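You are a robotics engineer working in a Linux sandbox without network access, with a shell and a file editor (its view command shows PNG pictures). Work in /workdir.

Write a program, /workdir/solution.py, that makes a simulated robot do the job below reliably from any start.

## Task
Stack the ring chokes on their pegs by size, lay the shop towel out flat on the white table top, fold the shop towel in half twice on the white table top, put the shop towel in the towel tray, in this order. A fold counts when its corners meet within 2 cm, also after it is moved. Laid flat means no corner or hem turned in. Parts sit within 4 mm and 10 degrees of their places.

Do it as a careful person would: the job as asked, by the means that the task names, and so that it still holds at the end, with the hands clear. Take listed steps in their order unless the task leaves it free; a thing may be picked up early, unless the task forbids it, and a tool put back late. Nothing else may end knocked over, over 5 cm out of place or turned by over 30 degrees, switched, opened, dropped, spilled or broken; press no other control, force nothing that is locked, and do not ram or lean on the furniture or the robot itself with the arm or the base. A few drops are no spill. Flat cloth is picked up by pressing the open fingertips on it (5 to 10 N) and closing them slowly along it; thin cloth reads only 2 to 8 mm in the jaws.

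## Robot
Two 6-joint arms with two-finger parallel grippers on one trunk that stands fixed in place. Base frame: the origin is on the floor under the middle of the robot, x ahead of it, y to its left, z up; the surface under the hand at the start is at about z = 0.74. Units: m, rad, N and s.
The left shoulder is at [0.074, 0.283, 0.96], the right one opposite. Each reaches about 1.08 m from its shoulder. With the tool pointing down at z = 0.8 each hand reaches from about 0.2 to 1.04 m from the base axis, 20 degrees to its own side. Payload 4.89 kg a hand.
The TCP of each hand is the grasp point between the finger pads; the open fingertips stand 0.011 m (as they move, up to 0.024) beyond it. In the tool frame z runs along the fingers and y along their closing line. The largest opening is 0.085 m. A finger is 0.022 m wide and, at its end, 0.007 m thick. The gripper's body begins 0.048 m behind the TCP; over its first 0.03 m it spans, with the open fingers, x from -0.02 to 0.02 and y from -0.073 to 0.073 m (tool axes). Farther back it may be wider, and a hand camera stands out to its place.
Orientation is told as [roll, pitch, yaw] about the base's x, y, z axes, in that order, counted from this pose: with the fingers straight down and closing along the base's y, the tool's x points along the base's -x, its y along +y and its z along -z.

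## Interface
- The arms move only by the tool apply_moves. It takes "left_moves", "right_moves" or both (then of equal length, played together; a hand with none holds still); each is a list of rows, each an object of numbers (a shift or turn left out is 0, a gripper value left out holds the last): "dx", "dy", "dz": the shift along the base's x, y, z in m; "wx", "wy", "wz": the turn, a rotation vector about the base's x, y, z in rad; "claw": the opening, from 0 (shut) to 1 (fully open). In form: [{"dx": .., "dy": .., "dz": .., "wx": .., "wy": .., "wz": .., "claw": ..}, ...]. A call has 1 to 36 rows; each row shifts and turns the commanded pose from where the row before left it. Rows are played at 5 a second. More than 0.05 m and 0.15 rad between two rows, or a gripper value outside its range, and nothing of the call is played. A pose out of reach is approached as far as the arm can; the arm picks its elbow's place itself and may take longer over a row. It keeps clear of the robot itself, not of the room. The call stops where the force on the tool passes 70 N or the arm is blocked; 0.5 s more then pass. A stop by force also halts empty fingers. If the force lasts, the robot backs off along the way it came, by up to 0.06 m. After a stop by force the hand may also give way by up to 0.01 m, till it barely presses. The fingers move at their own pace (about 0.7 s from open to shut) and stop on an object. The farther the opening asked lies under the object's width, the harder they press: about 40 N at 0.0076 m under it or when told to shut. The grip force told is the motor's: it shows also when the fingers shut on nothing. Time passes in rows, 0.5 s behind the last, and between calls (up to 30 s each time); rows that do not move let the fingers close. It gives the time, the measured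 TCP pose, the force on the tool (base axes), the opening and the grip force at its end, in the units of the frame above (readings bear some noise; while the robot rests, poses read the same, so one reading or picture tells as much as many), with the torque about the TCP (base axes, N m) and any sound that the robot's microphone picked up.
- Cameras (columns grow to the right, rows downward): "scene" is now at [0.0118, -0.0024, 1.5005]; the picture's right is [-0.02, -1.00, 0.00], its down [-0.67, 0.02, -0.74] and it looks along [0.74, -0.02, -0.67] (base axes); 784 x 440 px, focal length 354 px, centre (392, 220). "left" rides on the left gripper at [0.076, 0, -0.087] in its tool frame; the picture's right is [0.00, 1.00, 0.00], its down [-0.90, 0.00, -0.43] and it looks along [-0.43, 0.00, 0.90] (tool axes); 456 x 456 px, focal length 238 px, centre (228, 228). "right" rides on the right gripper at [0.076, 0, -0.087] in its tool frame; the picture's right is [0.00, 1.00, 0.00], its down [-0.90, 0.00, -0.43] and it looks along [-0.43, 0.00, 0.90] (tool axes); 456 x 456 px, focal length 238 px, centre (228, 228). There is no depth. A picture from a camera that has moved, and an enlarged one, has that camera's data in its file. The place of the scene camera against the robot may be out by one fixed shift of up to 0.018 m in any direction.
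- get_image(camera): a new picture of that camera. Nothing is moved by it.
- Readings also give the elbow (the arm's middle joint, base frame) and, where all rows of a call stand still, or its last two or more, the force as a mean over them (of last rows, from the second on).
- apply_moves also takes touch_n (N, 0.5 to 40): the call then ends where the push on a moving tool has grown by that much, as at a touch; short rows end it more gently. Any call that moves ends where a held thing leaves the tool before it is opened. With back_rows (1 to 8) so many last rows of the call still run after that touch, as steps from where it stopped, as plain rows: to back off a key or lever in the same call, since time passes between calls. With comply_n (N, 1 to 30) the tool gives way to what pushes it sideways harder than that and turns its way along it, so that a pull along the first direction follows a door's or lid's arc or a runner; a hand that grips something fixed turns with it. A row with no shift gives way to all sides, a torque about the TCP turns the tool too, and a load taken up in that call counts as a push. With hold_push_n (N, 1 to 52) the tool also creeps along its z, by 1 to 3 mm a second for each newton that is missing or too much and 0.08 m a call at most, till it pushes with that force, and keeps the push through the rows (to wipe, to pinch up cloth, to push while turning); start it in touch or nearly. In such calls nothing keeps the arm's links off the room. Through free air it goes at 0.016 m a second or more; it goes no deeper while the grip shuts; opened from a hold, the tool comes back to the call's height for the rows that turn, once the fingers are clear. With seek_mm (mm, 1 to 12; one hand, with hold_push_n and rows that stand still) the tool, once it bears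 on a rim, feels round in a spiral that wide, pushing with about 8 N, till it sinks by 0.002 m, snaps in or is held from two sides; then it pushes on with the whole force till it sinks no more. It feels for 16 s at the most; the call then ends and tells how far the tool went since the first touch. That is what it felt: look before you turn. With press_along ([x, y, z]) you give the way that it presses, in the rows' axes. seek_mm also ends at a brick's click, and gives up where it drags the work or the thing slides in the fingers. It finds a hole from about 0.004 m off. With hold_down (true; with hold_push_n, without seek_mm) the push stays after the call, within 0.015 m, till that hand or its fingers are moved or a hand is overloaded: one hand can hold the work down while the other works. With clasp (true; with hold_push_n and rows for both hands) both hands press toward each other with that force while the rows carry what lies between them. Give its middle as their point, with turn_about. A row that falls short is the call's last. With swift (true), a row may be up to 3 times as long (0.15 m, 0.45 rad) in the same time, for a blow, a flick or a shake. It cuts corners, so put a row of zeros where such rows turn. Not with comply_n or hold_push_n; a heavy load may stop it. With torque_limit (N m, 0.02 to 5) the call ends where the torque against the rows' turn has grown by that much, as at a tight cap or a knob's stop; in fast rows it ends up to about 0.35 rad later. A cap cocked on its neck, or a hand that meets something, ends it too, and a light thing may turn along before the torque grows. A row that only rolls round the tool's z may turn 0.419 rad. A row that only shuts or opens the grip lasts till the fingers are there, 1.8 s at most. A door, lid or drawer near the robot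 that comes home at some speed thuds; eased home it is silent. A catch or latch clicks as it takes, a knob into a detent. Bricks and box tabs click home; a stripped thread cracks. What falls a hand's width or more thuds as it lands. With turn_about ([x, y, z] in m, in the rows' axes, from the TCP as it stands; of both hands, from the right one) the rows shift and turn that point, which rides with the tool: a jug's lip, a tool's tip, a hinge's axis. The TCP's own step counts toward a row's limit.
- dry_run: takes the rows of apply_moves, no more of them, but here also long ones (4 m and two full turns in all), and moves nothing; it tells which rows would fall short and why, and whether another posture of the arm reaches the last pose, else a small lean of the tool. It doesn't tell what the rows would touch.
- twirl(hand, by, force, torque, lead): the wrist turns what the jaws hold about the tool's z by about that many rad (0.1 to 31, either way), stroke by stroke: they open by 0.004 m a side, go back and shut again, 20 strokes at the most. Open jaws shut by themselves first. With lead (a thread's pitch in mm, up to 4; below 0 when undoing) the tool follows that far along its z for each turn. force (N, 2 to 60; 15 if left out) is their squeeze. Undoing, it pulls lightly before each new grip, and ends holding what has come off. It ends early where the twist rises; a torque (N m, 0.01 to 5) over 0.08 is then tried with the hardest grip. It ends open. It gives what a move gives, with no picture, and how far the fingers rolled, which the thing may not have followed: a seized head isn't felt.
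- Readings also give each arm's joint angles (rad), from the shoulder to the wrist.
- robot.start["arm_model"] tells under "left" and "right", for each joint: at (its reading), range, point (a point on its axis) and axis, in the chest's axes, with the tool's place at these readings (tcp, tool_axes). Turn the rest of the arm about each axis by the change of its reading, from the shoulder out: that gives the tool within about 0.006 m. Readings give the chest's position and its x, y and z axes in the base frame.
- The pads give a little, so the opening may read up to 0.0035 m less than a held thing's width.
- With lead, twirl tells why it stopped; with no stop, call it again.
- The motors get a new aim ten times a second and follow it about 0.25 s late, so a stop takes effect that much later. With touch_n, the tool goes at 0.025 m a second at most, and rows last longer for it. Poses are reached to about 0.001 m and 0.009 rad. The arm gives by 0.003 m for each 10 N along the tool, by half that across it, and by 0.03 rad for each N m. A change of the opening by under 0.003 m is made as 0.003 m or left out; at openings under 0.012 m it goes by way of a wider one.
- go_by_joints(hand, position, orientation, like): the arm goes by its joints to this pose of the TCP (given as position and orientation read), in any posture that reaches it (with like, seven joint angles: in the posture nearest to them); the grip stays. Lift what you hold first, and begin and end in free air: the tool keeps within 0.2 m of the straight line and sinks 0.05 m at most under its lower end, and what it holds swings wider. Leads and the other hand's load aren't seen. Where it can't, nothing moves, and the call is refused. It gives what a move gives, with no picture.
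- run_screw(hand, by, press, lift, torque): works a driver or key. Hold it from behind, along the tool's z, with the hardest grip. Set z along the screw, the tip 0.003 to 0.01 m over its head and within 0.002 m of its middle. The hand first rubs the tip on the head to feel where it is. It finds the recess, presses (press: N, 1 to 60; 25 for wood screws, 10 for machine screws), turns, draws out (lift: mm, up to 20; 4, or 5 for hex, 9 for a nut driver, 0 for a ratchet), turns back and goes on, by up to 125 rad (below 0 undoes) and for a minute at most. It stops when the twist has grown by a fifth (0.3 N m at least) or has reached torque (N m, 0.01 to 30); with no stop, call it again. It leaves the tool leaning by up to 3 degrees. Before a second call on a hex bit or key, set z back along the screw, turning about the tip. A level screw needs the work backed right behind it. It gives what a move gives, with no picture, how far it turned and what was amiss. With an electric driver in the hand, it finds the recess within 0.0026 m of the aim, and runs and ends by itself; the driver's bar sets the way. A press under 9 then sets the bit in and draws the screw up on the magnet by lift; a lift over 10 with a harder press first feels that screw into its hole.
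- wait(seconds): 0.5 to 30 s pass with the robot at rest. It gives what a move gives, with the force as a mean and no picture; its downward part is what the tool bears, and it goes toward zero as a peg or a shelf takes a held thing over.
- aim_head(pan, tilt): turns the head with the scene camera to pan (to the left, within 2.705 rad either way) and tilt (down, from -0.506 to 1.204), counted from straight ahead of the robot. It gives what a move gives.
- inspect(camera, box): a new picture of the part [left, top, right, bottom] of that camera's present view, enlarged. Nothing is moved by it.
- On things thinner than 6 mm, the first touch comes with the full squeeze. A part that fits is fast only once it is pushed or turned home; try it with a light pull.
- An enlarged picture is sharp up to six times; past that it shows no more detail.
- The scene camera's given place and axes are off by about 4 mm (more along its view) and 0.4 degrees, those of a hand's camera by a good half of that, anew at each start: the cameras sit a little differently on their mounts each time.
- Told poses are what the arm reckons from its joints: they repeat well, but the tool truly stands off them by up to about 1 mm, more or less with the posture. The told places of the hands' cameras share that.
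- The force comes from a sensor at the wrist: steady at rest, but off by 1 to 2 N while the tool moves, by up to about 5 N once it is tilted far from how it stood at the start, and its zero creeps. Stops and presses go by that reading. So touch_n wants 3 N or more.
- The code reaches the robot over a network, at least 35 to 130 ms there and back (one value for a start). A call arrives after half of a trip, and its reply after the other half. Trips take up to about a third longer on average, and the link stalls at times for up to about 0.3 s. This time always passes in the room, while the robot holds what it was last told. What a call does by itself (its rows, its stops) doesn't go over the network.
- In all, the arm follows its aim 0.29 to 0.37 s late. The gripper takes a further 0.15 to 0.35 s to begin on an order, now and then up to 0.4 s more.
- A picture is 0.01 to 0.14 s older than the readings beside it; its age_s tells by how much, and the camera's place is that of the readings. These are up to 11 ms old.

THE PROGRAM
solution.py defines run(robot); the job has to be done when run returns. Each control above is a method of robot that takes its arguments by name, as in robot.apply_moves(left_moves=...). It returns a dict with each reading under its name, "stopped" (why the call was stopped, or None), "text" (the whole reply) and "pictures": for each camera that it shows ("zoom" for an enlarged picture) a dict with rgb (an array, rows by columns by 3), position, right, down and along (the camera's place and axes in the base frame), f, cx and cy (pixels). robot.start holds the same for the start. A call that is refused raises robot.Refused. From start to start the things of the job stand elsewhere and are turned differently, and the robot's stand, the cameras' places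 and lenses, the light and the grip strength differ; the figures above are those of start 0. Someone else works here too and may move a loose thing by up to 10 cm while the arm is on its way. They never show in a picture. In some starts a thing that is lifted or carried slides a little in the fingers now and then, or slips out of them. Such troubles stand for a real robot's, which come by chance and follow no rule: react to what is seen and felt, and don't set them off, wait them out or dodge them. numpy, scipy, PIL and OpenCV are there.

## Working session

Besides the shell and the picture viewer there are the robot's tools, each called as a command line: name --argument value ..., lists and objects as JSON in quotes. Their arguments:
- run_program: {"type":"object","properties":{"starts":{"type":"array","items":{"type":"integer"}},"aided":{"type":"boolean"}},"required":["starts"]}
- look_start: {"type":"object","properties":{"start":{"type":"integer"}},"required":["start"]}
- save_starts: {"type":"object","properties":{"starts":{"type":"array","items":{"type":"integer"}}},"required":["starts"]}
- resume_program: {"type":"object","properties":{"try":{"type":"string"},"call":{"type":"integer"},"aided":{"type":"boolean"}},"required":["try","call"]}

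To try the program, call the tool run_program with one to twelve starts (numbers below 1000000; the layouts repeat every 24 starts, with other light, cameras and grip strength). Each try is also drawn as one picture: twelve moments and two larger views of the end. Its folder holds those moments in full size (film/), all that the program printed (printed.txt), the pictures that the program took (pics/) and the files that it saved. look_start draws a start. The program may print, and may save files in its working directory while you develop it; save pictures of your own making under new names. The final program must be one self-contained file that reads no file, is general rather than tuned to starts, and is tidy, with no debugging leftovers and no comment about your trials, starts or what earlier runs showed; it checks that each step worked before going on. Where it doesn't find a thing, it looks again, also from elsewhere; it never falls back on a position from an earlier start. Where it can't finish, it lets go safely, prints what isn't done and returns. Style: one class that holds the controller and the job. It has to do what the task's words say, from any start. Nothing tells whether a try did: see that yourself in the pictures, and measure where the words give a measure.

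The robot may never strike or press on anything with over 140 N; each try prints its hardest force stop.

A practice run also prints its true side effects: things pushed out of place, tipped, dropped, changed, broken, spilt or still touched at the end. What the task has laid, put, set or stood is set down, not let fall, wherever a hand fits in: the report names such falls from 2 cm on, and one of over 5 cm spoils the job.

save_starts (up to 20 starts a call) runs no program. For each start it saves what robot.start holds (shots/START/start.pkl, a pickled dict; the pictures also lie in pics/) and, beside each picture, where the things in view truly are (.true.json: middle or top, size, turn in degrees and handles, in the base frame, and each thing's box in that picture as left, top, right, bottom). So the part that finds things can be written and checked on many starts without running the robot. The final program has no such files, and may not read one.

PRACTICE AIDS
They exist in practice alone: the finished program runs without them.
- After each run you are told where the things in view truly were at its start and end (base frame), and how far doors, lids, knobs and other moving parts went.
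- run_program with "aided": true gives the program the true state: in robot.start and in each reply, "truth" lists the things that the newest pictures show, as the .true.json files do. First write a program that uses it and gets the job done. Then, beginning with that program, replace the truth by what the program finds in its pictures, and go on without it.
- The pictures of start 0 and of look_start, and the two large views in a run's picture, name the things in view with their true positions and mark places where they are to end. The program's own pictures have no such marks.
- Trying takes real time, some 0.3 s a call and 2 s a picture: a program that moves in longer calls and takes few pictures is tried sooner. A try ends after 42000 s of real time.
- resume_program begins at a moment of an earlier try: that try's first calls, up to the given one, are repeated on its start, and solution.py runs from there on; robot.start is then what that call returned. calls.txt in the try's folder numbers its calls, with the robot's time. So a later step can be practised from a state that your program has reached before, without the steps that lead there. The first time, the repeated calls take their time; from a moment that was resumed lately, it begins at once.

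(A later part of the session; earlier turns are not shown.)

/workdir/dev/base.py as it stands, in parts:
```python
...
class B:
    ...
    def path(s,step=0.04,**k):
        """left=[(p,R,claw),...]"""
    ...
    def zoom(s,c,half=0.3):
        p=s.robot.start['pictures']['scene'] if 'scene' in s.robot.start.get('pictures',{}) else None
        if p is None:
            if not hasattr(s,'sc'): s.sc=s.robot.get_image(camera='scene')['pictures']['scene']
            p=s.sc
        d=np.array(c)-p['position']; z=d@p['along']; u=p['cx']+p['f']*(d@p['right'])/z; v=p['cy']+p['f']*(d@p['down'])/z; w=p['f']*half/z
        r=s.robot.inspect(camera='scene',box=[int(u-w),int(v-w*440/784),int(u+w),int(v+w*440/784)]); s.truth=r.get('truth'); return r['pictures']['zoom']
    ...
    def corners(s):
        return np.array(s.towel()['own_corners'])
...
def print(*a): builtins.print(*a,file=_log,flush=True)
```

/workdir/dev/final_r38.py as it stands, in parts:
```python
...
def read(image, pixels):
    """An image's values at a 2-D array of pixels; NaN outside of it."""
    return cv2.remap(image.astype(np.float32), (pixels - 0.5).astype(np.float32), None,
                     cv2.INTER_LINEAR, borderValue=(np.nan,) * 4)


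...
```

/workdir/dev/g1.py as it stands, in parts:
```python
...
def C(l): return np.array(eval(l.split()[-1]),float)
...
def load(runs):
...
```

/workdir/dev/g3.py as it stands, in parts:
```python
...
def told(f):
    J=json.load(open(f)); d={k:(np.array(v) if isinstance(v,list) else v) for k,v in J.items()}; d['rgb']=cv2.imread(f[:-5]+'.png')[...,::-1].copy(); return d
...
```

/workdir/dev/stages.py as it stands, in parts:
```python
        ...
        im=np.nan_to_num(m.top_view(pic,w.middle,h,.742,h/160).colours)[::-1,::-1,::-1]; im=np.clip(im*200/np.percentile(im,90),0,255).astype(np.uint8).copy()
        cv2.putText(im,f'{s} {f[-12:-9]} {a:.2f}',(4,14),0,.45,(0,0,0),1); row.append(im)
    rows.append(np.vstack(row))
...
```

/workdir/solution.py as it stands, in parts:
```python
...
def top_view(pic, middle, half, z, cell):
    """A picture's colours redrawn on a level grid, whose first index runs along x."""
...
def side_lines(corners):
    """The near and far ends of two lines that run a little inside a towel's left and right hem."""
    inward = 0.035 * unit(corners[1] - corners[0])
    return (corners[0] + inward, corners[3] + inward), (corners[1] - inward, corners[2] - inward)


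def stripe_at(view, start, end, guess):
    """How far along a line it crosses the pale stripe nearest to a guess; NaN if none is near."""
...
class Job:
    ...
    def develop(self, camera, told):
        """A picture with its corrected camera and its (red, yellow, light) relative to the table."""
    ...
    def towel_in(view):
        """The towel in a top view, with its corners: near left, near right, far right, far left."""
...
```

View /workdir/dev/v.png

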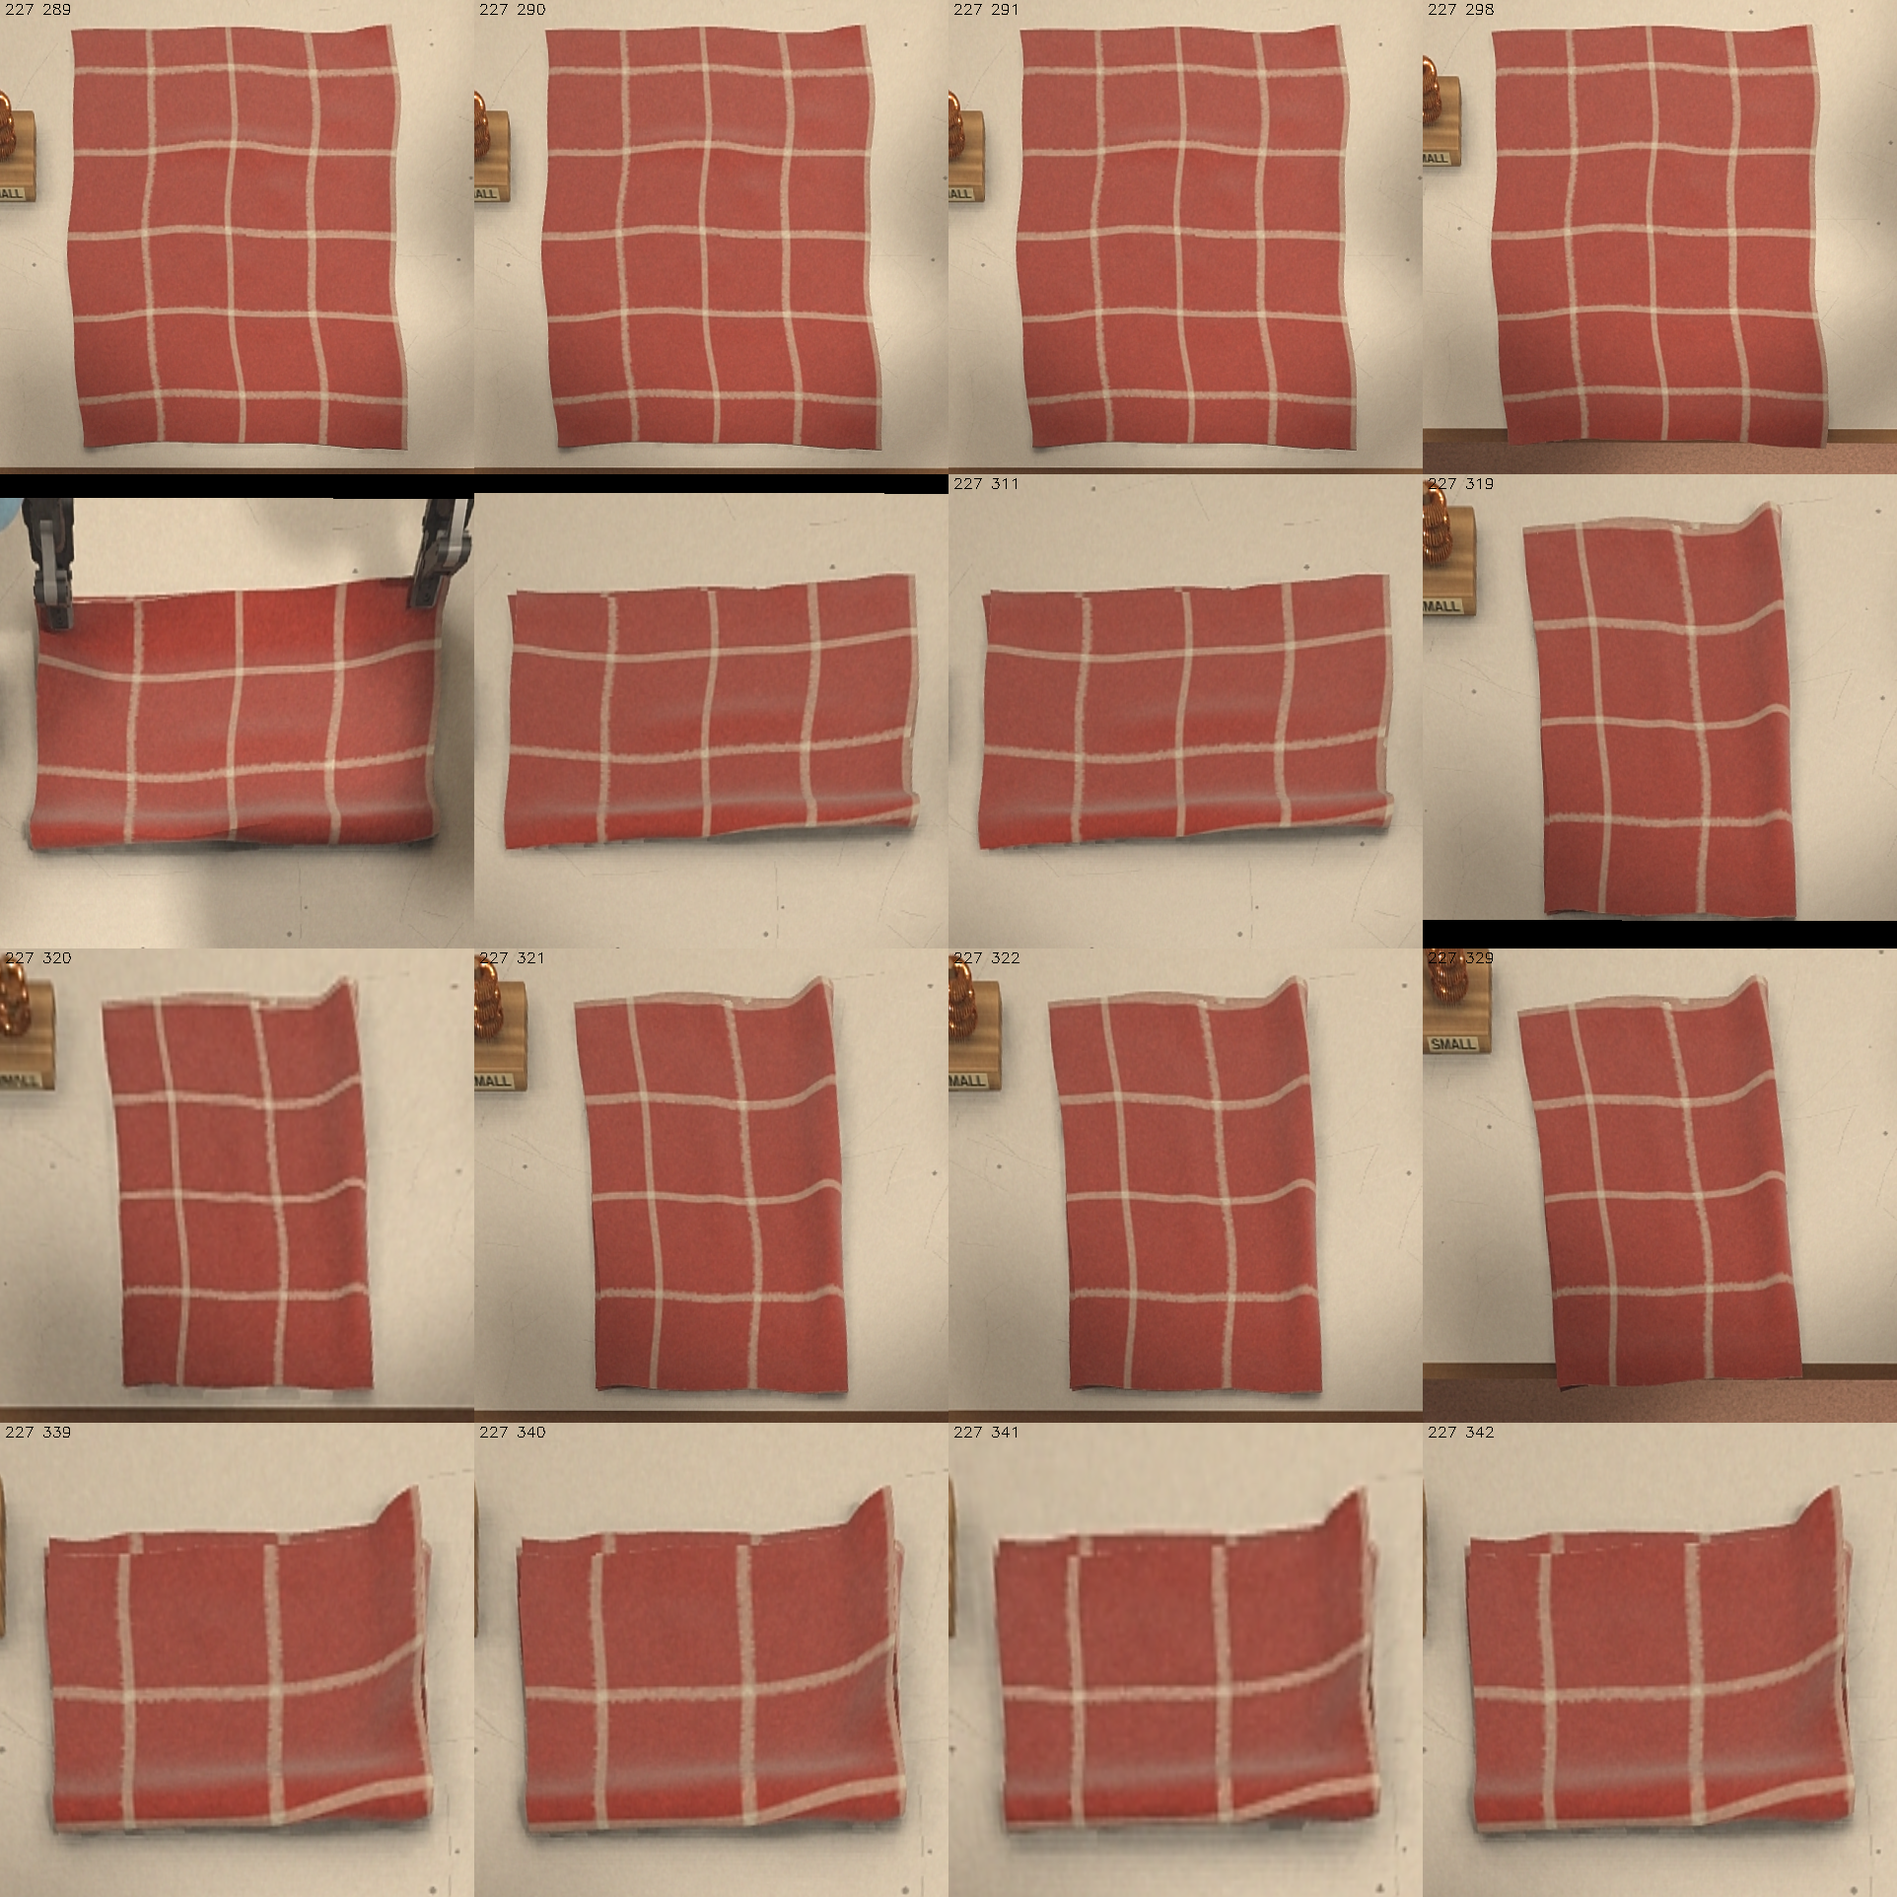

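```bash
cd /workdir; cat > dev/h2.py <<'EOF'
# replay ways_to_go from the pictures of unaided tries
import sys,glob,json,re,cv2,numpy as np,importlib.util,pickle
np.set_printoptions(linewidth=200,precision=1,suppress=True)
spec=importlib.util.spec_from_file_location('s','/workdir/solution.py'); m=importlib.util.module_from_spec(spec); spec.loader.exec_module(m)
def series(run,s,last=48):
    job=object.__new__(m.Job); job.mount={'scene':np.zeros(6)}; job.white={}; job.table_z=.74; job.table=np.array([[.6,-.7],[1.18,.45]]); S=[]
    for f in sorted(glob.glob(f'runs/{run}_start{s}/pics/*zoom.png'))[-last:]:
        t=json.load(open(f[:-3]+'json'))
        if t['position'][2]<1.4: continue
        t={k:np.array(v) for k,v in t.items()}; t['rgb']=cv2.imread(f)[...,::-1]
        pic=job.develop('scene',t); w=job.towel_in(m.top_view(pic,(.85,-.2),(.33,.55),.742,.002))
        if w: S.append((f,pic,w,w.area/(.459*.351)))
    return job,S
if __name__=='__main__':
  run=sys.argv[1]
  for s in sys.argv[2].split(','):
    job,S=series(run,s)
    i1=max(i for i,x in enumerate(S) if x[3]>.9); i0=i1
    while S[i0][2].outline[:,0].min()<S[i1][2].outline[:,0].min()+.02: i0-=1
    T=lambda i,z=.742: job.towel_in(m.top_view(S[i][1],S[i][2].middle,.31,z,.001))
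    flat,towel,after=T(i0),T(i1),T(i1+2,.744); view=m.top_view(S[i1+1][1],towel.middle,.31,.744,.001); out=[]
    for line,(near,far) in zip(m.side_lines(flat.corners),m.side_lines(towel.corners)):
        a=m.stripe_at(flat.view,*line,.3*.459); b=m.stripe_at(view,far,near,a+.012); c=m.stripe_at(after.view,far,near,a)
        out.append([a,b,b-a-.004,c-a])
    out=np.array(out)*1000
    print(s,[f[-12:-9] for f in (S[i0][0],S[i1][0],S[i1+1][0])],'from_hem',out[:,0],'seen',out[:,1],'ways',out[:,2],'after',out[:,3],'far',towel.corners[[3,2],0]*1000,'sides',flat.sides*1000,towel.sides*1000,after.sides*1000)
EOF
python3 dev/h2.py 038 224,225,226,227,228,229,230,231,232,233,234,235; grep -h "to go" runs/037_start*/log.txt | cut -c1-30
```

```text
224 ['271', '278', '285'] from_hem [141.7 141.7] seen [169.7 163.2] ways [24.  17.5] after [ 5.  -1.5] far [1026.4 1031.1] sides [348.9 458.9 348.4 457. ] [344.  463.3 350.9 456.7] [357.8 218.6 359.2 228.3]
225 ['298', '306', '312'] from_hem [139.7 141.7] seen [159.7 156.2] ways [16.  10.5] after [8.  0.5] far [1023.  1029.2] sides [347.3 458.4 345.7 453.4] [341.6 461.  349.5 454.6] [357.5 213.4 355.4 222.7]
226 ['305', '312', '319'] from_hem [138.7 140.7] seen [159.7 153.2] ways [17.   8.5] after [ 9.  -0.5] far [1022.4 1024.2] sides [345.5 449.9 346.9 449.7] [341.7 454.8 346.5 452.9] [349.9 209.  352.8 221.7]
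227 ['291', '298', '305'] from_hem [140.2 141.7] seen [159.7 151.7] ways [15.5  6. ] after [ 4.  -4.5] far [1019.9 1026.2] sides [348.7 456.8 344.7 450.7] [351.  459.4 349.  454.9] [358.3 217.3 354.3 222.8]
228 ['283', '290', '297'] from_hem [142.2 142.7] seen [161.2 156.2] ways [15.   9.5] after [6. 0.] far [1022.1 1027.9] sides [350.7 462.2 348.1 458.6] [346.1 464.3 353.2 458.5] [360.5 216.3 359.2 225.9]
229 ['290', '297', '304'] from_hem [142.7 143.7] seen [161.2 160.7] ways [14.5 13. ] after [6.  3.5] far [1029.4 1034.5] sides [353.4 468.1 351.  462. ] [349.2 470.7 355.5 462.6] [360.  218.4 362.5 228.8]
230 ['286', '293', '300'] from_hem [139.7 141.7] seen [157.7 159.2] ways [14.  13.5] after [5.  1.5] far [1018.9 1029.2] sides [346.7 460.5 349.6 453.8] [341.7 463.8 350.9 453.2] [357.9 215.5 356.8 223.9]
231 ['280', '287', '294'] from_hem [140.7 140.2] seen [166.7 157.2] ways [22. 13.] after [ 5. -4.] far [1010.5 1016. ] sides [347.2 452.7 348.4 451.2] [343.  455.7 349.1 450.8] [357.8 214.8 353.5 224. ]
232 ['288', '295', '302'] from_hem [140.7 140.7] seen [166.2 159.2] ways [21.5 14.5] after [ 6.  -1.5] far [1018.9 1022.2] sides [346.6 455.6 345.7 452.5] [340.2 458.6 348.8 451.6] [355.7 216.2 354.3 225.7]
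233 ['282', '290', '296'] from_hem [141.7 142.7] seen [161.2 158.2] ways [15.5 11.5] after [7. 1.] far [1025.6 1034.6] sides [350.7 464.3 352.7 458.7] [346.6 467.2 353.  459.3] [361.1 216.7 359.5 226.2]
234 ['291', '298', '305'] from_hem [141.7 142.2] seen [167.2 161.7] ways [21.5 15.5] after [ 5.  -0.5] far [1026.4 1026.5] sides [346.3 457.1 344.8 453.8] [340.7 460.1 348.2 453.9] [354.9 213.8 356.5 226.2]
235 ['293', '300', '307'] from_hem [141.7 141.7] seen [159.7 157.2] ways [14.  11.5] after [5.  0.5] far [1018.3 1026.4] sides [349.9 460.5 347.7 455.8] [345.9 462.8 350.8 457.9] [359.5 215.7 358.6 224.1]
  to go [24. 14.] open 0.53 ma
  to go [14. 25.] open 0.52 ma
  to go [19.  30.5] open 0.53 
  to go [14.5 10.5] open 0.52 
  to go [12.5 22.5] open 0.54 
  to go [17.5 28.5] open 0.52 
  to go [11.5 29. ] open 0.54 
  to go [23. 30.] open 0.52 ma
  to go [25.  17.5] open 0.53 
  to go [23.  16.5] open 0.53 
  to go [16.5 12.5] open 0.53 
  to go [11.5  9.5] open 0.52 
```

```bash
cd /workdir; cat > dev/h3.py <<'EOF'
# h3.py out run starts offsets : pictures counted from the last flat one, redrawn from above
import sys,cv2,numpy as np
sys.path.insert(0,'dev')
from h2 import series,m
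out,run=sys.argv[1:3]; size=int(sys.argv[5]); cols=[]
for s in sys.argv[3].split(','):
    job,S=series(run,s); i1=max(i for i,x in enumerate(S) if x[3]>.9); col=[]
    for o in map(int,sys.argv[4].split(',')):
        f,pic,w,a=S[i1+o]; print(s,f[-12:-9],np.round(w.corners*1000).astype(int).tolist())
        h=np.ptp(w.outline,axis=0).max()/2+.015; c=(w.outline.min(0)+w.outline.max(0))/2
        pic.colours=pic.told['rgb'].astype(np.float32)
        im=np.nan_to_num(m.top_view(pic,c,h,.742,h/(size//2)).colours)[::-1,::-1,::-1]; im=np.clip(im*200/np.percentile(im,90),0,255).astype(np.uint8).copy()
        cv2.putText(im,f'{s} {f[-12:-9]}',(4,14),0,.5,(0,0,0),1); col.append(im)
    cols.append(np.vstack(col))
cv2.imwrite(out,np.hstack(cols))
EOF
python3 dev/h3.py dev/v.png 038 224,227,231,226 0,2,6,8 480
```

```text
224 278 [[571, 98], [570, -243], [1031, -226], [1026, 123]]
224 290 [[798, 122], [820, -234], [1039, -234], [1025, 122]]
224 301 [[606, 92], [604, -130], [980, -121], [966, 101]]
224 310 [[565, 94], [572, -128], [949, -106], [928, 117]]
227 298 [[566, 88], [566, -260], [1026, -244], [1019, 104]]
227 310 [[795, 106], [816, -250], [1034, -248], [1016, 105]]
227 321 [[604, 75], [604, -149], [967, -134], [950, 95]]
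227 329 [[562, 78], [574, -149], [937, -116], [909, 112]]
231 287 [[561, 120], [561, -220], [1016, -206], [1010, 141]]
231 299 [[787, 142], [811, -212], [1025, -210], [1010, 141]]
231 310 [[595, 80], [596, -144], [966, -131], [948, 92]]
231 318 [[556, 79], [566, -143], [934, -120], [910, 103]]
226 312 [[571, 80], [570, -259], [1024, -240], [1022, 105]]
226 324 [[802, 106], [818, -244], [1027, -246], [1022, 105]]
226 335 [[607, 91], [608, -131], [975, -122], [962, 96]]
226 343 [[567, 90], [576, -129], [943, -113], [926, 106]]
```

View /workdir/dev/v.png

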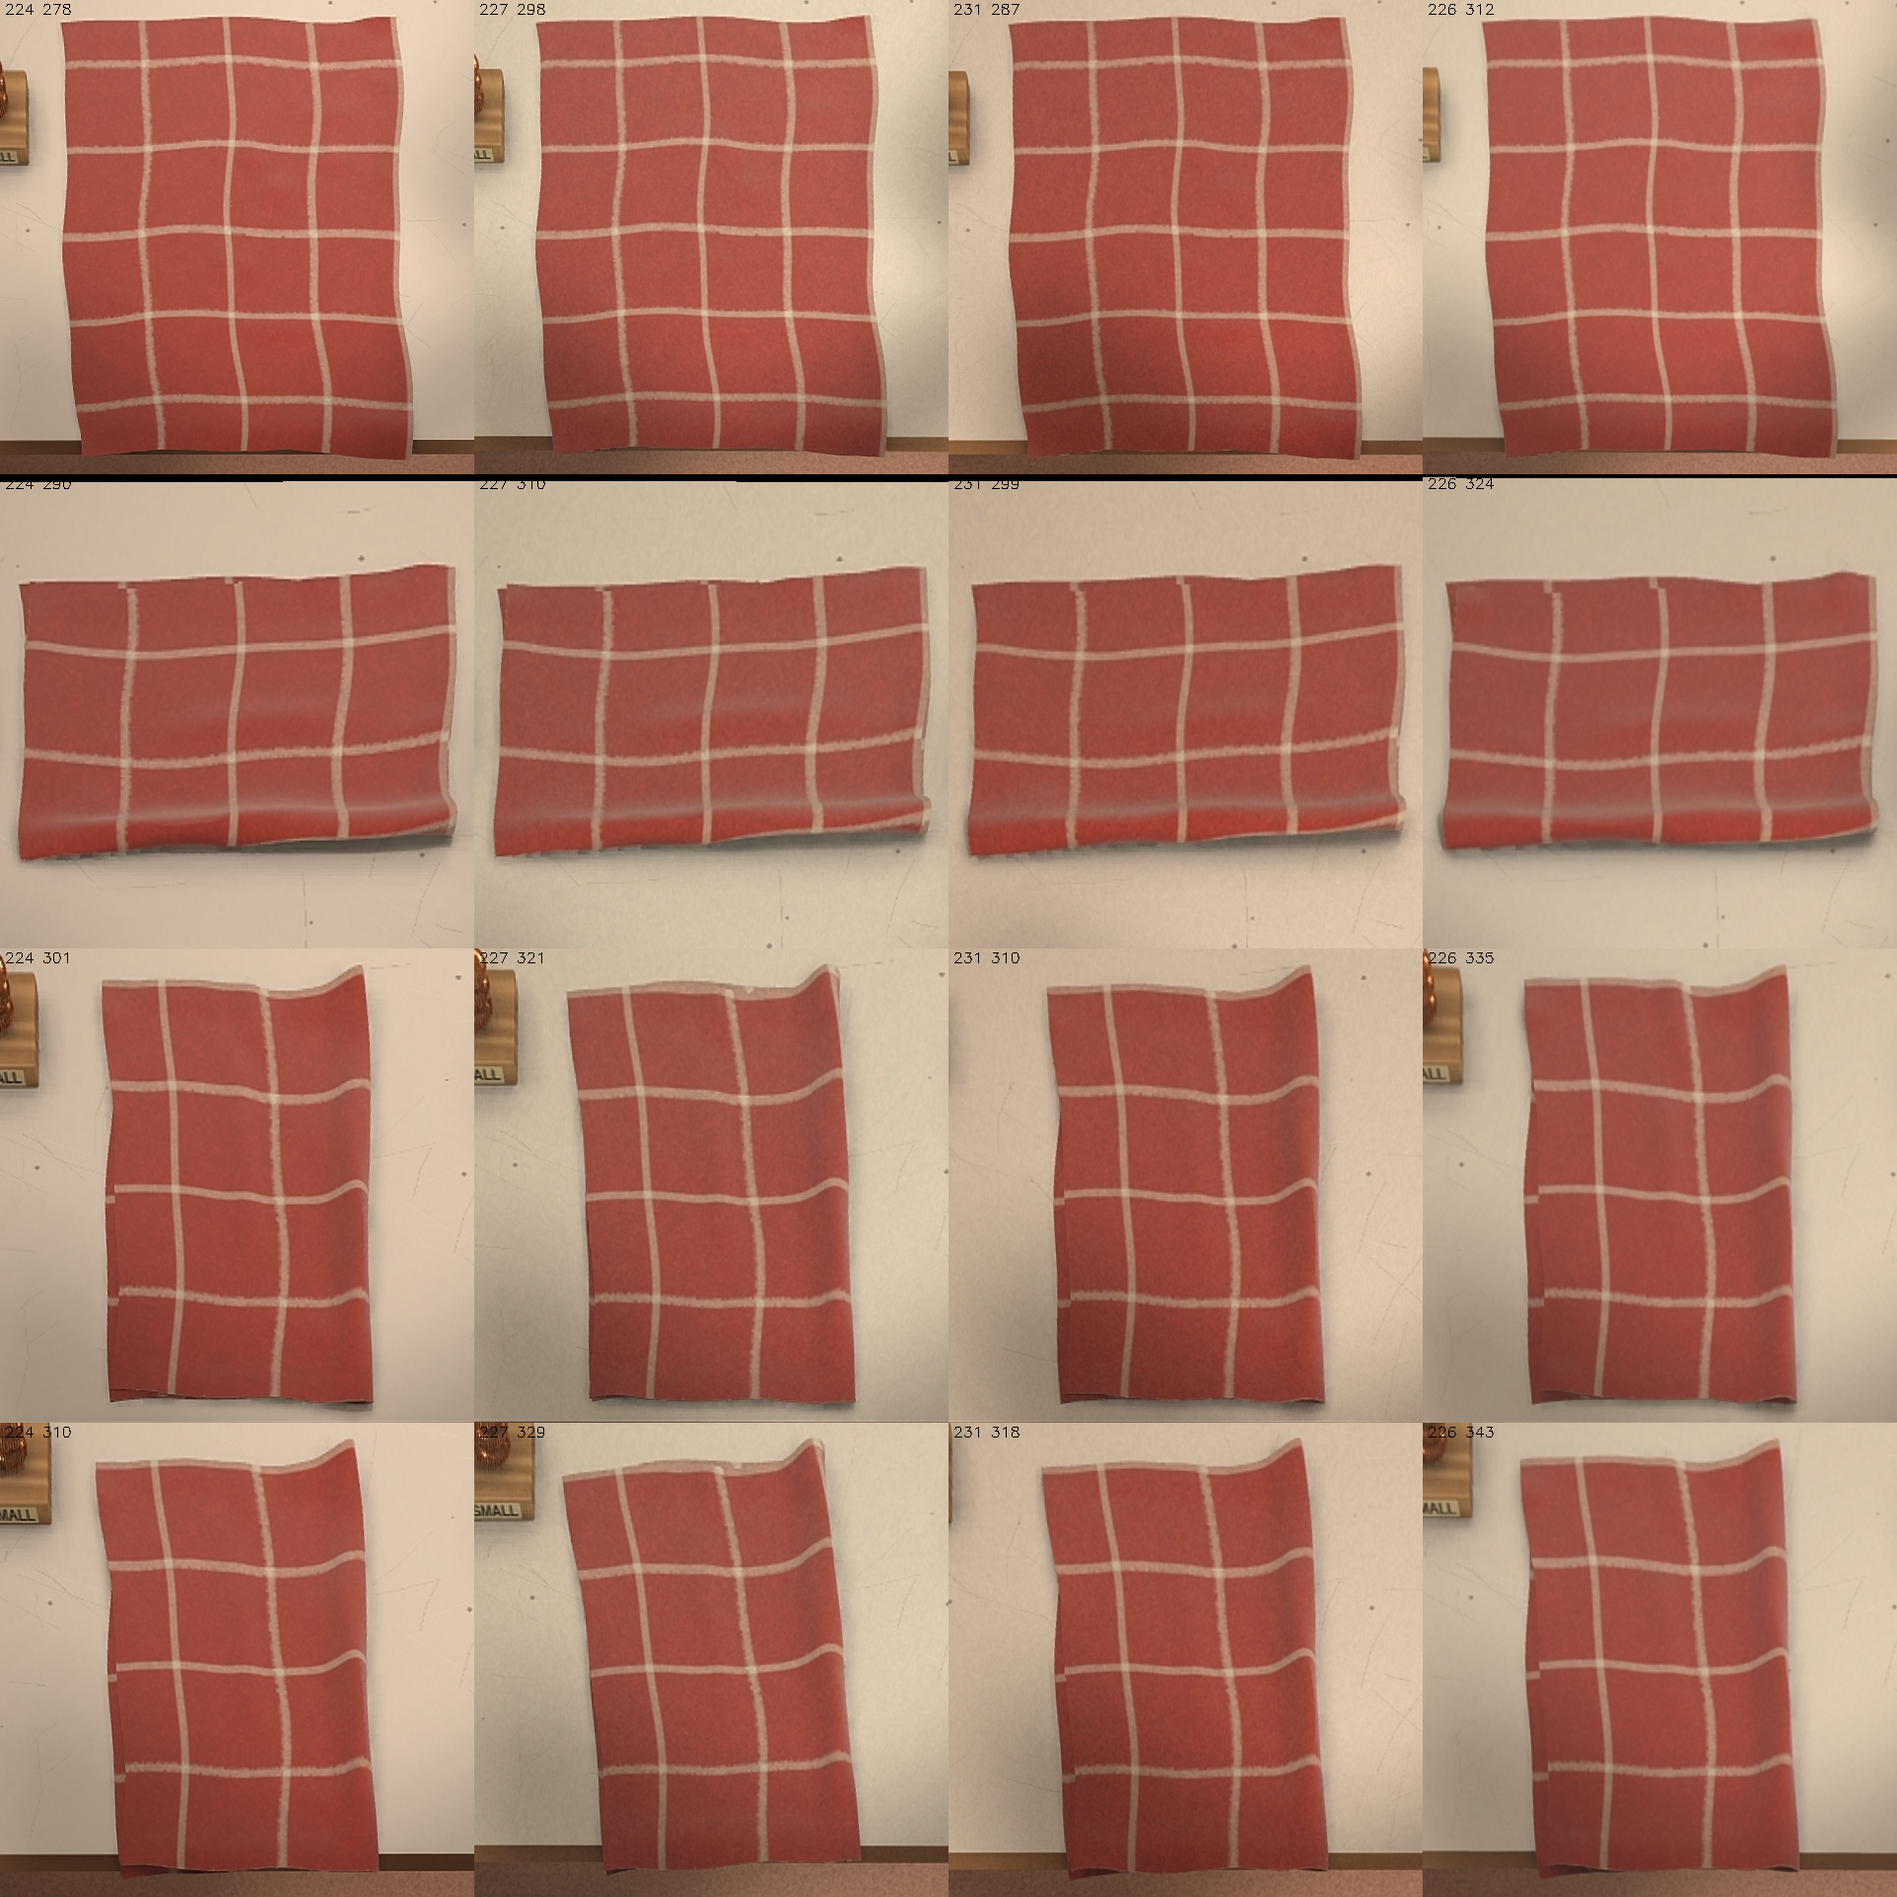

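```bash
cd /workdir/dev; cat > h4.py <<'EOF'
# how far the layers slide on each other in the turn between the folds
import sys,re,glob,numpy as np
from g1 import C,hands,arr
np.set_printoptions(linewidth=220,precision=1,suppress=True)
for run in sys.argv[1:]:
  for f in sorted(glob.glob(f'/workdir/runs/{run}_start*/log.txt'),key=lambda f:int(re.search(r'start(\d+)',f).group(1))):
    L=open(f).read().split('\n'); n=int(re.search(r'start(\d+)',f).group(1))
    I=[i for i,l in enumerate(L) if l.startswith('  plan')]
    if len(I)<2: continue
    i=I[0]; nxt=lambda t:[l for l in L[i:] if l.startswith(t)]
    a,b=C(nxt('  folded')[0]),C(nxt('  folded')[1]); c0=C([l for l in L[:i] if l.startswith('  take')][-1])
    o=np.argsort(c0[:,0]); up=sorted(o[:2],key=lambda k:-c0[k,1]); lo=sorted(o[2:],key=lambda k:-c0[k,1])
    def rel(c):
        u=m=(c[lo[0]]-c[lo[1]])[:2]; u=u/np.linalg.norm(u); v=np.array([u[1],-u[0]])
        return (c[up]-c[lo])[:,:2]@np.array([v,u]).T
    print(run,f'{n:3d}',np.round(rel(a).ravel()),np.round((rel(b)-rel(a)).ravel()),re.sub(r'lean|t\d+ n\d+','',nxt('  press')[0][8:]),'|',re.sub(r'lean|t\d+ n\d+','',nxt('  slid')[0][7:]))
EOF
python3 h4.py 030 033 034 035 036 037
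```

```text
030 100 [ -7. -10.   3.  -9.] [ 1. -0.  0.  0.]  l:w0.0 [996,74,744] 0.30 r:w0.0 [843,-209,742] 0.03 [5.0, 5.6] |  l:w0.0 [642,54,745] 0.30 r:w0.0 [926,-100,742] 0.03 None
030 107 [-6. -7.  8. -7.] [ 0. -1.  0.  0.]  l:w0.0 [997,72,744] 0.33 r:w0.0 [853,-211,742] 0.03 [4.9, 6.3] |  l:w0.0 [645,49,745] 0.34 r:w0.0 [928,-96,742] 0.03 None
030 110 [-2. -8.  4. -9.] [-1.  1. -0.  1.]  l:w0.0 [995,75,744] 0.30 r:w0.0 [850,-206,743] 0.03 [5.5, 4.6] |  l:w0.0 [644,49,744] 0.30 r:w0.0 [927,-91,742] 0.03 None
030 112 [  6. -12.  13.  -9.] [-1.  1.  1.  0.]  l:w0.0 [993,76,744] 0.30 r:w0.0 [852,-210,742] 0.03 [5.0, 4.7] |  l:w0.0 [644,44,746] 0.31 r:w0.0 [930,-96,742] 0.03 None
030 115 [ -2. -10.   4.  -9.] [-0.  0. -0. -0.]  l:w0.0 [996,79,743] 0.30 r:w0.0 [851,-206,743] 0.03 [5.5, 4.7] |  l:w0.0 [641,46,746] 0.30 r:w0.0 [929,-95,743] 0.03 None
030 116 [ 5. -8. 17. -7.] [-0.  1.  1.  1.]  l:w0.0 [997,71,745] 0.33 r:w0.0 [851,-212,742] 0.03 [5.6, 5.5] |  l:w0.0 [642,40,745] 0.33 r:w0.0 [930,-101,742] 0.03 None
030 117 [ 3. -8.  9. -8.] [-1.  0. -0. -1.]  l:w0.0 [997,75,744] 0.33 r:w0.0 [855,-210,742] 0.03 [5.2, 5.9] |  l:w0.0 [644,46,745] 0.33 r:w0.0 [930,-93,742] 0.03 None
030 119 [  1. -10.   7. -10.] [-0.  1. -0.  1.]  l:w0.0 [995,125,743] 0.24 r:w0.0 [853,-158,743] 0.07 [4.5, 5.0] |  l:w0.0 [643,57,743] 0.24 r:w0.0 [928,-82,742] 0.06 None
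030 127 [ 3. -9.  8. -9.] [-1.  0. -0. -0.]  l:w0.0 [993,69,744] 0.30 r:w0.0 [851,-215,742] 0.03 [4.8, 5.2] |  l:w0.0 [642,44,745] 0.30 r:w0.0 [927,-94,742] 0.03 None
030 133 [-6. -8.  6. -8.] [ 0. -0. -1.  0.]  l:w0.0 [994,74,743] 0.30 r:w0.0 [846,-212,742] 0.03 [5.0, 4.0] |  l:w0.0 [643,50,745] 0.31 r:w0.0 [928,-97,742] 0.03 None
030 135 [-3. -9.  5. -9.] [ 0. -0.  0.  0.]  l:w0.0 [994,123,743] 0.24 r:w0.0 [851,-160,742] 0.03 [4.8, 5.7] |  l:w0.0 [643,58,745] 0.25 r:w0.0 [927,-85,742] 0.03 None
030 138 [  4. -12.   6. -11.] [-1.  1.  1.  0.]  l:w0.0 [992,78,744] 0.30 r:w0.0 [851,-206,742] 0.03 [5.0, 5.6] |  l:w0.0 [644,53,745] 0.31 r:w0.0 [927,-90,742] 0.03 None
033   0 [ 1. -7. 14. -6.] [0. 0. 0. 0.]  l:w0.0 [993,70,744] 0.30 r:w0.0 [849,-213,742] 0.03 [5.0, 5.9] |  l:w0.0 [643,45,745] 0.31 r:w0.0 [928,-98,741] 0.03 None
033   1 [-12.  -6.   2.  -6.] [ 0. -0.  0.  0.]  l:w0.0 [999,72,745] 0.33 r:w0.0 [844,-214,743] 0.03 [4.9, 5.7] |  l:w0.0 [644,55,745] 0.34 r:w0.0 [930,-99,743] 0.03 None
033   2 [ -0. -13.   2. -13.] [ 0. -0.  0.  0.]  l:w0.0 [996,72,743] 0.31 r:w0.0 [850,-211,742] 0.03 [5.1, 5.6] |  l:w0.0 [641,51,745] 0.30 r:w0.0 [925,-92,742] 0.03 None
033   3 [ -1. -10.   4.  -9.] [-1.  0.  1. -1.]  l:w0.0 [995,77,743] 0.30 r:w0.0 [851,-207,743] 0.03 [4.9, 5.2] |  l:w0.0 [645,50,745] 0.30 r:w0.0 [929,-93,742] 0.03 None
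033   5 [-14.  -7.  -0.  -7.] [ 1. -0.  0.  1.]  l:w0.0 [993,74,744] 0.30 r:w0.0 [838,-210,742] 0.03 [4.9, 4.3] |  l:w0.0 [642,56,745] 0.30 r:w0.0 [926,-99,742] 0.03 None
033   7 [ -2. -11.   2. -11.] [-0.  0. -0.  1.]  l:w0.0 [996,77,744] 0.30 r:w0.0 [850,-207,742] 0.03 [4.6, 6.0] |  l:w0.0 [644,50,745] 0.30 r:w0.0 [930,-93,742] 0.03 None
033   8 [-1. -9.  5. -9.] [ 0.  1.  1. -0.]  l:w0.0 [995,72,744] 0.30 r:w0.0 [851,-211,742] 0.03 [4.7, 4.1] |  l:w0.0 [642,49,745] 0.30 r:w0.0 [927,-94,742] 0.03 None
033   9 [-12.  -8.   2.  -7.] [-1. -0.  0.  0.]  l:w0.0 [995,70,744] 0.33 r:w0.0 [840,-215,742] 0.03 [4.8, 5.5] |  l:w0.0 [643,55,745] 0.33 r:w0.0 [927,-100,742] 0.03 None
033  12 [-2. -9.  5. -9.] [0. 1. 0. 0.]  l:w0.0 [994,74,744] 0.30 r:w0.0 [849,-209,743] 0.03 [5.4, 4.4] |  l:w0.0 [644,49,744] 0.30 r:w0.0 [928,-93,742] 0.03 None
033  13 [ -5. -11.  -0. -10.] [ 1.  1. -0.  1.]  l:w0.0 [995,70,744] 0.30 r:w0.0 [843,-215,742] 0.03 [5.5, 4.5] |  l:w0.0 [642,52,745] 0.30 r:w0.0 [928,-96,742] 0.02 None
033  14 [ -9. -10.  -1.  -9.] [-2.  1.  0.  1.]  l:w0.0 [998,76,744] 0.33 r:w0.0 [839,-209,742] 0.03 [4.8, 5.3] |  l:w0.0 [642,56,746] 0.34 r:w0.0 [927,-100,742] 0.03 None
033  16 [  2. -11.   6.  -9.] [-1.  1.  1.  1.]  l:w0.0 [995,75,744] 0.30 r:w0.0 [854,-208,742] 0.03 [4.3, 4.8] |  l:w0.0 [642,45,745] 0.30 r:w0.0 [929,-94,742] 0.03 None
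034   4 [-11.  -7.   3.  -8.] [ 0. -1.  0.  0.]  l:w0.0 [995,73,744] 0.30 r:w0.0 [842,-211,742] 0.03 [5.2, 6.0] |  l:w0.0 [643,52,745] 0.31 r:w0.0 [927,-99,741] 0.03 None
034   6 [-15.  -6.   2.  -5.] [ 0. -0. -1.  0.]  l:w0.0 [996,71,744] 0.30 r:w0.0 [840,-213,742] 0.03 [5.4, 4.9] |  l:w0.0 [644,53,744] 0.31 r:w0.0 [928,-100,742] 0.03 None
034  10 [ -3. -10.   4. -10.] [ 0. -0.  0.  1.]  l:w0.0 [996,60,743] 0.33 r:w0.0 [847,-224,742] 0.03 [4.4, 5.4] |  l:w0.0 [642,53,745] 0.34 r:w0.0 [927,-93,742] 0.03 None
034  11 [ -7. -10.   4.  -8.] [-1.  1. -1.  0.]  l:w0.0 [996,74,744] 0.31 r:w0.0 [843,-210,742] 0.03 [4.4, 5.8] |  l:w0.0 [644,53,745] 0.31 r:w0.0 [929,-99,742] 0.03 None
034  15 [ -2. -10.   4. -10.] [ 0. -0.  0.  0.]  l:w0.0 [995,125,743] 0.24 r:w0.0 [851,-161,742] 0.06 [5.3, 5.1] |  l:w0.0 [644,58,744] 0.25 r:w0.0 [930,-84,742] 0.06 None
034  17 [  1.   8. -14.   8.] [-2.  0.  0.  1.]  l:w0.0 [842,125,743] 0.06 r:w0.0 [992,-175,743] 0.19 [5.0, 4.5] |  l:w0.0 [929,69,743] 0.06 r:w0.0 [639,-97,744] 0.18 None
034  18 [ -6.   7. -23.   9.] [-2. -1.  0. -0.]  l:w0.0 [837,73,743] 0.10 r:w0.0 [993,-224,743] 0.12 [4.5, 4.1] |  l:w0.0 [931,58,742] 0.09 r:w0.0 [638,-111,743] 0.12 None
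034  19 [ -5.   7. -18.   8.] [-1. -1. -1. -0.]  l:w0.0 [837,74,743] 0.09 r:w0.0 [994,-226,742] 0.12 [4.7, 5.3] |  l:w0.0 [931,60,742] 0.09 r:w0.0 [638,-110,743] 0.12 None
034  21 [-2.  9. -9.  9.] [-0.  0. -0.  1.]  l:w0.0 [838,76,742] 0.09 r:w0.0 [990,-222,742] 0.11 [4.4, 2.7] |  l:w0.0 [929,56,742] 0.09 r:w0.0 [638,-111,742] 0.13 None
034  22 [ -0.   7. -10.   7.] [-1.  0. -1.  1.]  l:w0.0 [840,71,742] 0.09 r:w0.0 [993,-228,743] 0.12 [4.8, 5.1] |  l:w0.0 [930,57,742] 0.09 r:w0.0 [638,-111,744] 0.12 None
034  23 [-24.  -7.  -4.  -4.] [ 0.  0.  0. -0.]  l:w0.0 [995,122,743] 0.24 r:w0.0 [837,-179,742] 0.03 [5.2, 5.4] |  l:w0.0 [640,72,744] 0.24 r:w0.0 [930,-105,742] 0.03 None
035   1 [ 1. -9.  7. -8.] [-1.  1. -0. -0.]  l:w0.0 [999,77,744] 0.33 r:w0.0 [855,-208,743] 0.03 [5.0, 5.4] |  l:w0.0 [645,47,746] 0.34 r:w0.0 [931,-94,743] 0.03 None
035   5 [ 1. -9.  5. -9.] [-1.  0.  1. -0.]  l:w0.0 [995,72,744] 0.31 r:w0.0 [850,-210,742] 0.04 [5.5, 5.7] |  l:w0.0 [642,48,744] 0.30 r:w0.0 [927,-94,742] 0.03 None
035   6 [ -0. -10.   7. -10.] [ 0. -0. -1.  0.]  l:w0.0 [993,80,744] 0.30 r:w0.0 [851,-203,742] 0.03 [5.3, 4.0] |  l:w0.0 [644,47,744] 0.30 r:w0.0 [927,-94,742] 0.03 None
035   9 [-2. -8.  8. -8.] [-0. -1. -0. -1.]  l:w0.0 [996,73,742] 0.30 r:w0.0 [851,-211,742] 0.03 [5.2, 5.5] |  l:w0.0 [641,46,745] 0.30 r:w0.0 [926,-99,742] 0.03 None
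035  12 [  2. -12.   5. -11.] [-1.  1. -0.  1.]  l:w0.0 [995,71,744] 0.30 r:w0.0 [849,-212,743] 0.03 [5.5, 4.1] |  l:w0.0 [644,50,745] 0.30 r:w0.0 [928,-92,742] 0.03 None
035  16 [ 8.  8. -6.  5.] [-0. -1.  0.  1.]  l:w0.0 [854,70,743] 0.09 r:w0.0 [995,-229,743] 0.15 [4.6, 4.8] |  l:w0.0 [930,63,742] 0.09 r:w0.0 [638,-95,743] 0.15 None
035  17 [  7.   7. -10.   4.] [-1.  1.  0.  1.]  l:w0.0 [851,121,743] 0.06 r:w0.0 [994,-178,743] 0.18 [4.9, 6.3] |  l:w0.0 [927,66,743] 0.06 r:w0.0 [637,-92,743] 0.18 None
035  18 [ 8.  7. -8.  5.] [-1. -0.  0.  0.]  l:w0.0 [852,72,742] 0.09 r:w0.0 [992,-226,743] 0.12 [4.3, 4.9] |  l:w0.0 [930,58,742] 0.09 r:w0.0 [637,-94,743] 0.12 None
035  19 [ 6.  5. -9.  7.] [-1.  1. -1. -1.]  l:w0.0 [853,76,742] 0.06 r:w0.0 [994,-222,743] 0.15 [5.2, 5.2] |  l:w0.0 [924,58,742] 0.07 r:w0.0 [637,-105,743] 0.16 None
035  20 [10.  5. -9.  4.] [-2.  1. -1.  0.]  l:w0.0 [853,71,743] 0.09 r:w0.0 [996,-226,743] 0.15 [5.9, 4.9] |  l:w0.0 [928,60,742] 0.09 r:w0.0 [636,-94,742] 0.15 None
035  21 [ 9.  6. -6.  5.] [-1.  1.  1.  1.]  l:w0.0 [851,72,743] 0.09 r:w0.0 [992,-225,741] 0.13 [5.2, 7.1] |  l:w0.0 [928,61,742] 0.09 r:w0.0 [639,-96,742] 0.12 None
035  23 [15.  7. -4.  4.] [-2.  1. -0. -0.]  l:w0.0 [852,108,743] 0.09 r:w0.0 [997,-175,743] 0.18 [5.0, 4.9] |  l:w0.0 [927,55,742] 0.09 r:w0.0 [642,-87,744] 0.18 None
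036   0 [  1. -10.   5. -10.] [-2.  1.  0.  0.]  l:w0.0 [993,70,744] 0.30 r:w0.0 [849,-213,742] 0.03 [4.5, 6.0] |  l:w0.0 [643,46,745] 0.31 r:w0.0 [928,-96,741] 0.03 None
036   2 [ -0. -11.   4. -11.] [-1.  1.  0.  0.]  l:w0.0 [995,75,743] 0.30 r:w0.0 [848,-206,742] 0.03 [4.9, 5.7] |  l:w0.0 [642,50,744] 0.31 r:w0.0 [926,-95,742] 0.04 None
036   3 [ -2. -10.   9.  -9.] [1. 1. 0. 0.]  l:w0.0 [996,75,744] 0.30 r:w0.0 [852,-209,743] 0.03 [5.4, 4.8] |  l:w0.0 [644,49,745] 0.30 r:w0.0 [926,-94,742] 0.03 None
036   4 [-6. -8.  8. -7.] [-1.  1.  0.  0.]  l:w0.0 [994,74,744] 0.30 r:w0.0 [850,-211,742] 0.03 [4.5, 5.5] |  l:w0.0 [643,49,745] 0.30 r:w0.0 [926,-96,742] 0.03 None
036   7 [  1. -11.   6. -11.] [0. 0. 0. 1.]  l:w0.0 [994,80,744] 0.30 r:w0.0 [852,-206,742] 0.03 [5.5, 3.3] |  l:w0.0 [644,52,746] 0.31 r:w0.0 [929,-92,742] 0.03 None
036   8 [11.  5. -7.  5.] [-2.  0.  1.  2.]  l:w0.0 [854,70,743] 0.06 r:w0.0 [994,-229,743] 0.12 [3.5, 5.2] |  l:w0.0 [921,57,742] 0.06 r:w0.0 [636,-107,743] 0.12 None
036  10 [ 4.  8. -4.  9.] [1. 1. 1. 0.]  l:w0.0 [850,69,743] 0.09 r:w0.0 [987,-228,742] 0.12 [5.1, 5.1] |  l:w0.0 [929,59,742] 0.10 r:w0.0 [640,-93,743] 0.12 None
036  11 [ 9.  7. -6.  7.] [-2. -0. -1.  0.]  l:w0.0 [854,70,743] 0.10 r:w0.0 [995,-225,743] 0.15 [4.8, 5.1] |  l:w0.0 [929,62,742] 0.09 r:w0.0 [640,-93,743] 0.16 None
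036  13 [ 8.  7. -7.  8.] [-2.  1. -0. -0.]  l:w0.0 [852,73,743] 0.06 r:w0.0 [993,-226,742] 0.12 [5.1, 3.7] |  l:w0.0 [923,57,742] 0.06 r:w0.0 [638,-110,742] 0.12 None
036  14 [10.  4. -8.  3.] [ 1. -3. -7. -4.]  l:w0.0 [852,60,743] 0.13 r:w0.0 [996,-224,742] 0.15 [5.0, 6.1] |  l:w0.0 [927,37,743] 0.12 r:w0.0 [641,-102,744] 0.15 None
036  15 [-0. -6. 10. -8.] [ 1. -0.  1.  1.]  l:w0.0 [996,125,744] 0.23 r:w0.0 [854,-157,742] 0.03 [4.8, 6.0] |  l:w0.0 [643,57,744] 0.25 r:w0.0 [925,-84,742] 0.03 None
036  22 [ 17.   1. -12.   3.] [-0.  0.  1.  1.]  l:w0.0 [855,34,743] 0.12 r:w0.0 [997,-252,743] 0.11 [5.5, 5.1] |  l:w0.0 [927,38,742] 0.12 r:w0.0 [641,-103,743] 0.12 None
037   1 [-4. -7. 10. -6.] [ 0. -0.  0.  0.]  l:w0.0 [998,75,744] 0.34 r:w0.0 [857,-211,743] 0.03 [4.7, 5.4] |  l:w0.0 [645,48,746] 0.33 r:w0.0 [929,-94,743] 0.03 None
037   3 [ 1. -7. 14. -7.] [0. 0. 0. 0.]  l:w0.0 [996,74,744] 0.30 r:w0.0 [855,-210,743] 0.03 [4.9, 4.5] |  l:w0.0 [643,44,744] 0.30 r:w0.0 [928,-96,742] 0.03 None
037   4 [-3. -7. 10. -6.] [ 2.  1.  1. -1.]  l:w0.0 [997,72,744] 0.33 r:w0.0 [853,-211,742] 0.03 [5.0, 5.6] |  l:w0.0 [642,45,745] 0.33 r:w0.0 [926,-96,742] 0.03 None
037   6 [  2. -11.   6. -10.] [-1.  1.  0.  0.]  l:w0.0 [994,77,744] 0.30 r:w0.0 [852,-207,742] 0.03 [5.2, 4.4] |  l:w0.0 [644,49,744] 0.30 r:w0.0 [927,-91,742] 0.03 None
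037   9 [  1. -11.   3. -11.] [-1.  1.  1.  1.]  l:w0.0 [993,75,744] 0.31 r:w0.0 [849,-209,742] 0.03 [5.0, 5.8] |  l:w0.0 [642,47,745] 0.30 r:w0.0 [927,-94,742] 0.03 None
037  10 [ 8.  7. -6.  7.] [-0.  0.  1.  1.]  l:w0.0 [852,71,742] 0.06 r:w0.0 [992,-225,742] 0.12 [4.3, 3.5] |  l:w0.0 [920,61,742] 0.06 r:w0.0 [636,-104,743] 0.12 None
037  11 [ 7.  7. -7.  7.] [-1. -0. -0. -0.]  l:w0.0 [855,69,742] 0.06 r:w0.0 [994,-225,743] 0.15 [4.9, 5.6] |  l:w0.0 [923,59,742] 0.06 r:w0.0 [640,-105,743] 0.15 None
037  12 [  2. -10.   7. -10.] [ 0. -1. -1.  0.]  l:w0.0 [993,74,744] 0.30 r:w0.0 [853,-209,742] 0.03 [4.5, 4.8] |  l:w0.0 [643,46,745] 0.30 r:w0.0 [927,-93,743] 0.03 None
037  14 [10.  3. -6.  3.] [-0.  0. -2. -1.]  l:w0.0 [851,63,744] 0.12 r:w0.0 [998,-219,742] 0.15 [5.7, 4.5] |  l:w0.0 [927,36,743] 0.12 r:w0.0 [641,-103,744] 0.15 None
037  19 [ 5.  8. -7.  8.] [-0. -1. -0. -0.]  l:w0.0 [852,74,743] 0.06 r:w0.0 [992,-221,742] 0.12 [5.0, 5.6] |  l:w0.0 [922,60,742] 0.06 r:w0.0 [638,-104,743] 0.11 None
037  22 [14.  4. -6.  2.] [ 1. -1. -1. -1.]  l:w0.0 [854,36,743] 0.12 r:w0.0 [999,-250,743] 0.15 [5.5, 5.0] |  l:w0.0 [927,40,742] 0.12 r:w0.0 [640,-102,743] 0.15 None
037  23 [10.  9.  1.  7.] [-0. -1. -1.  1.]  l:w0.0 [852,120,742] 0.06 r:w0.0 [996,-175,743] 0.18 [4.9, 4.5] |  l:w0.0 [921,63,742] 0.05 r:w0.0 [633,-95,743] 0.18 None
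```

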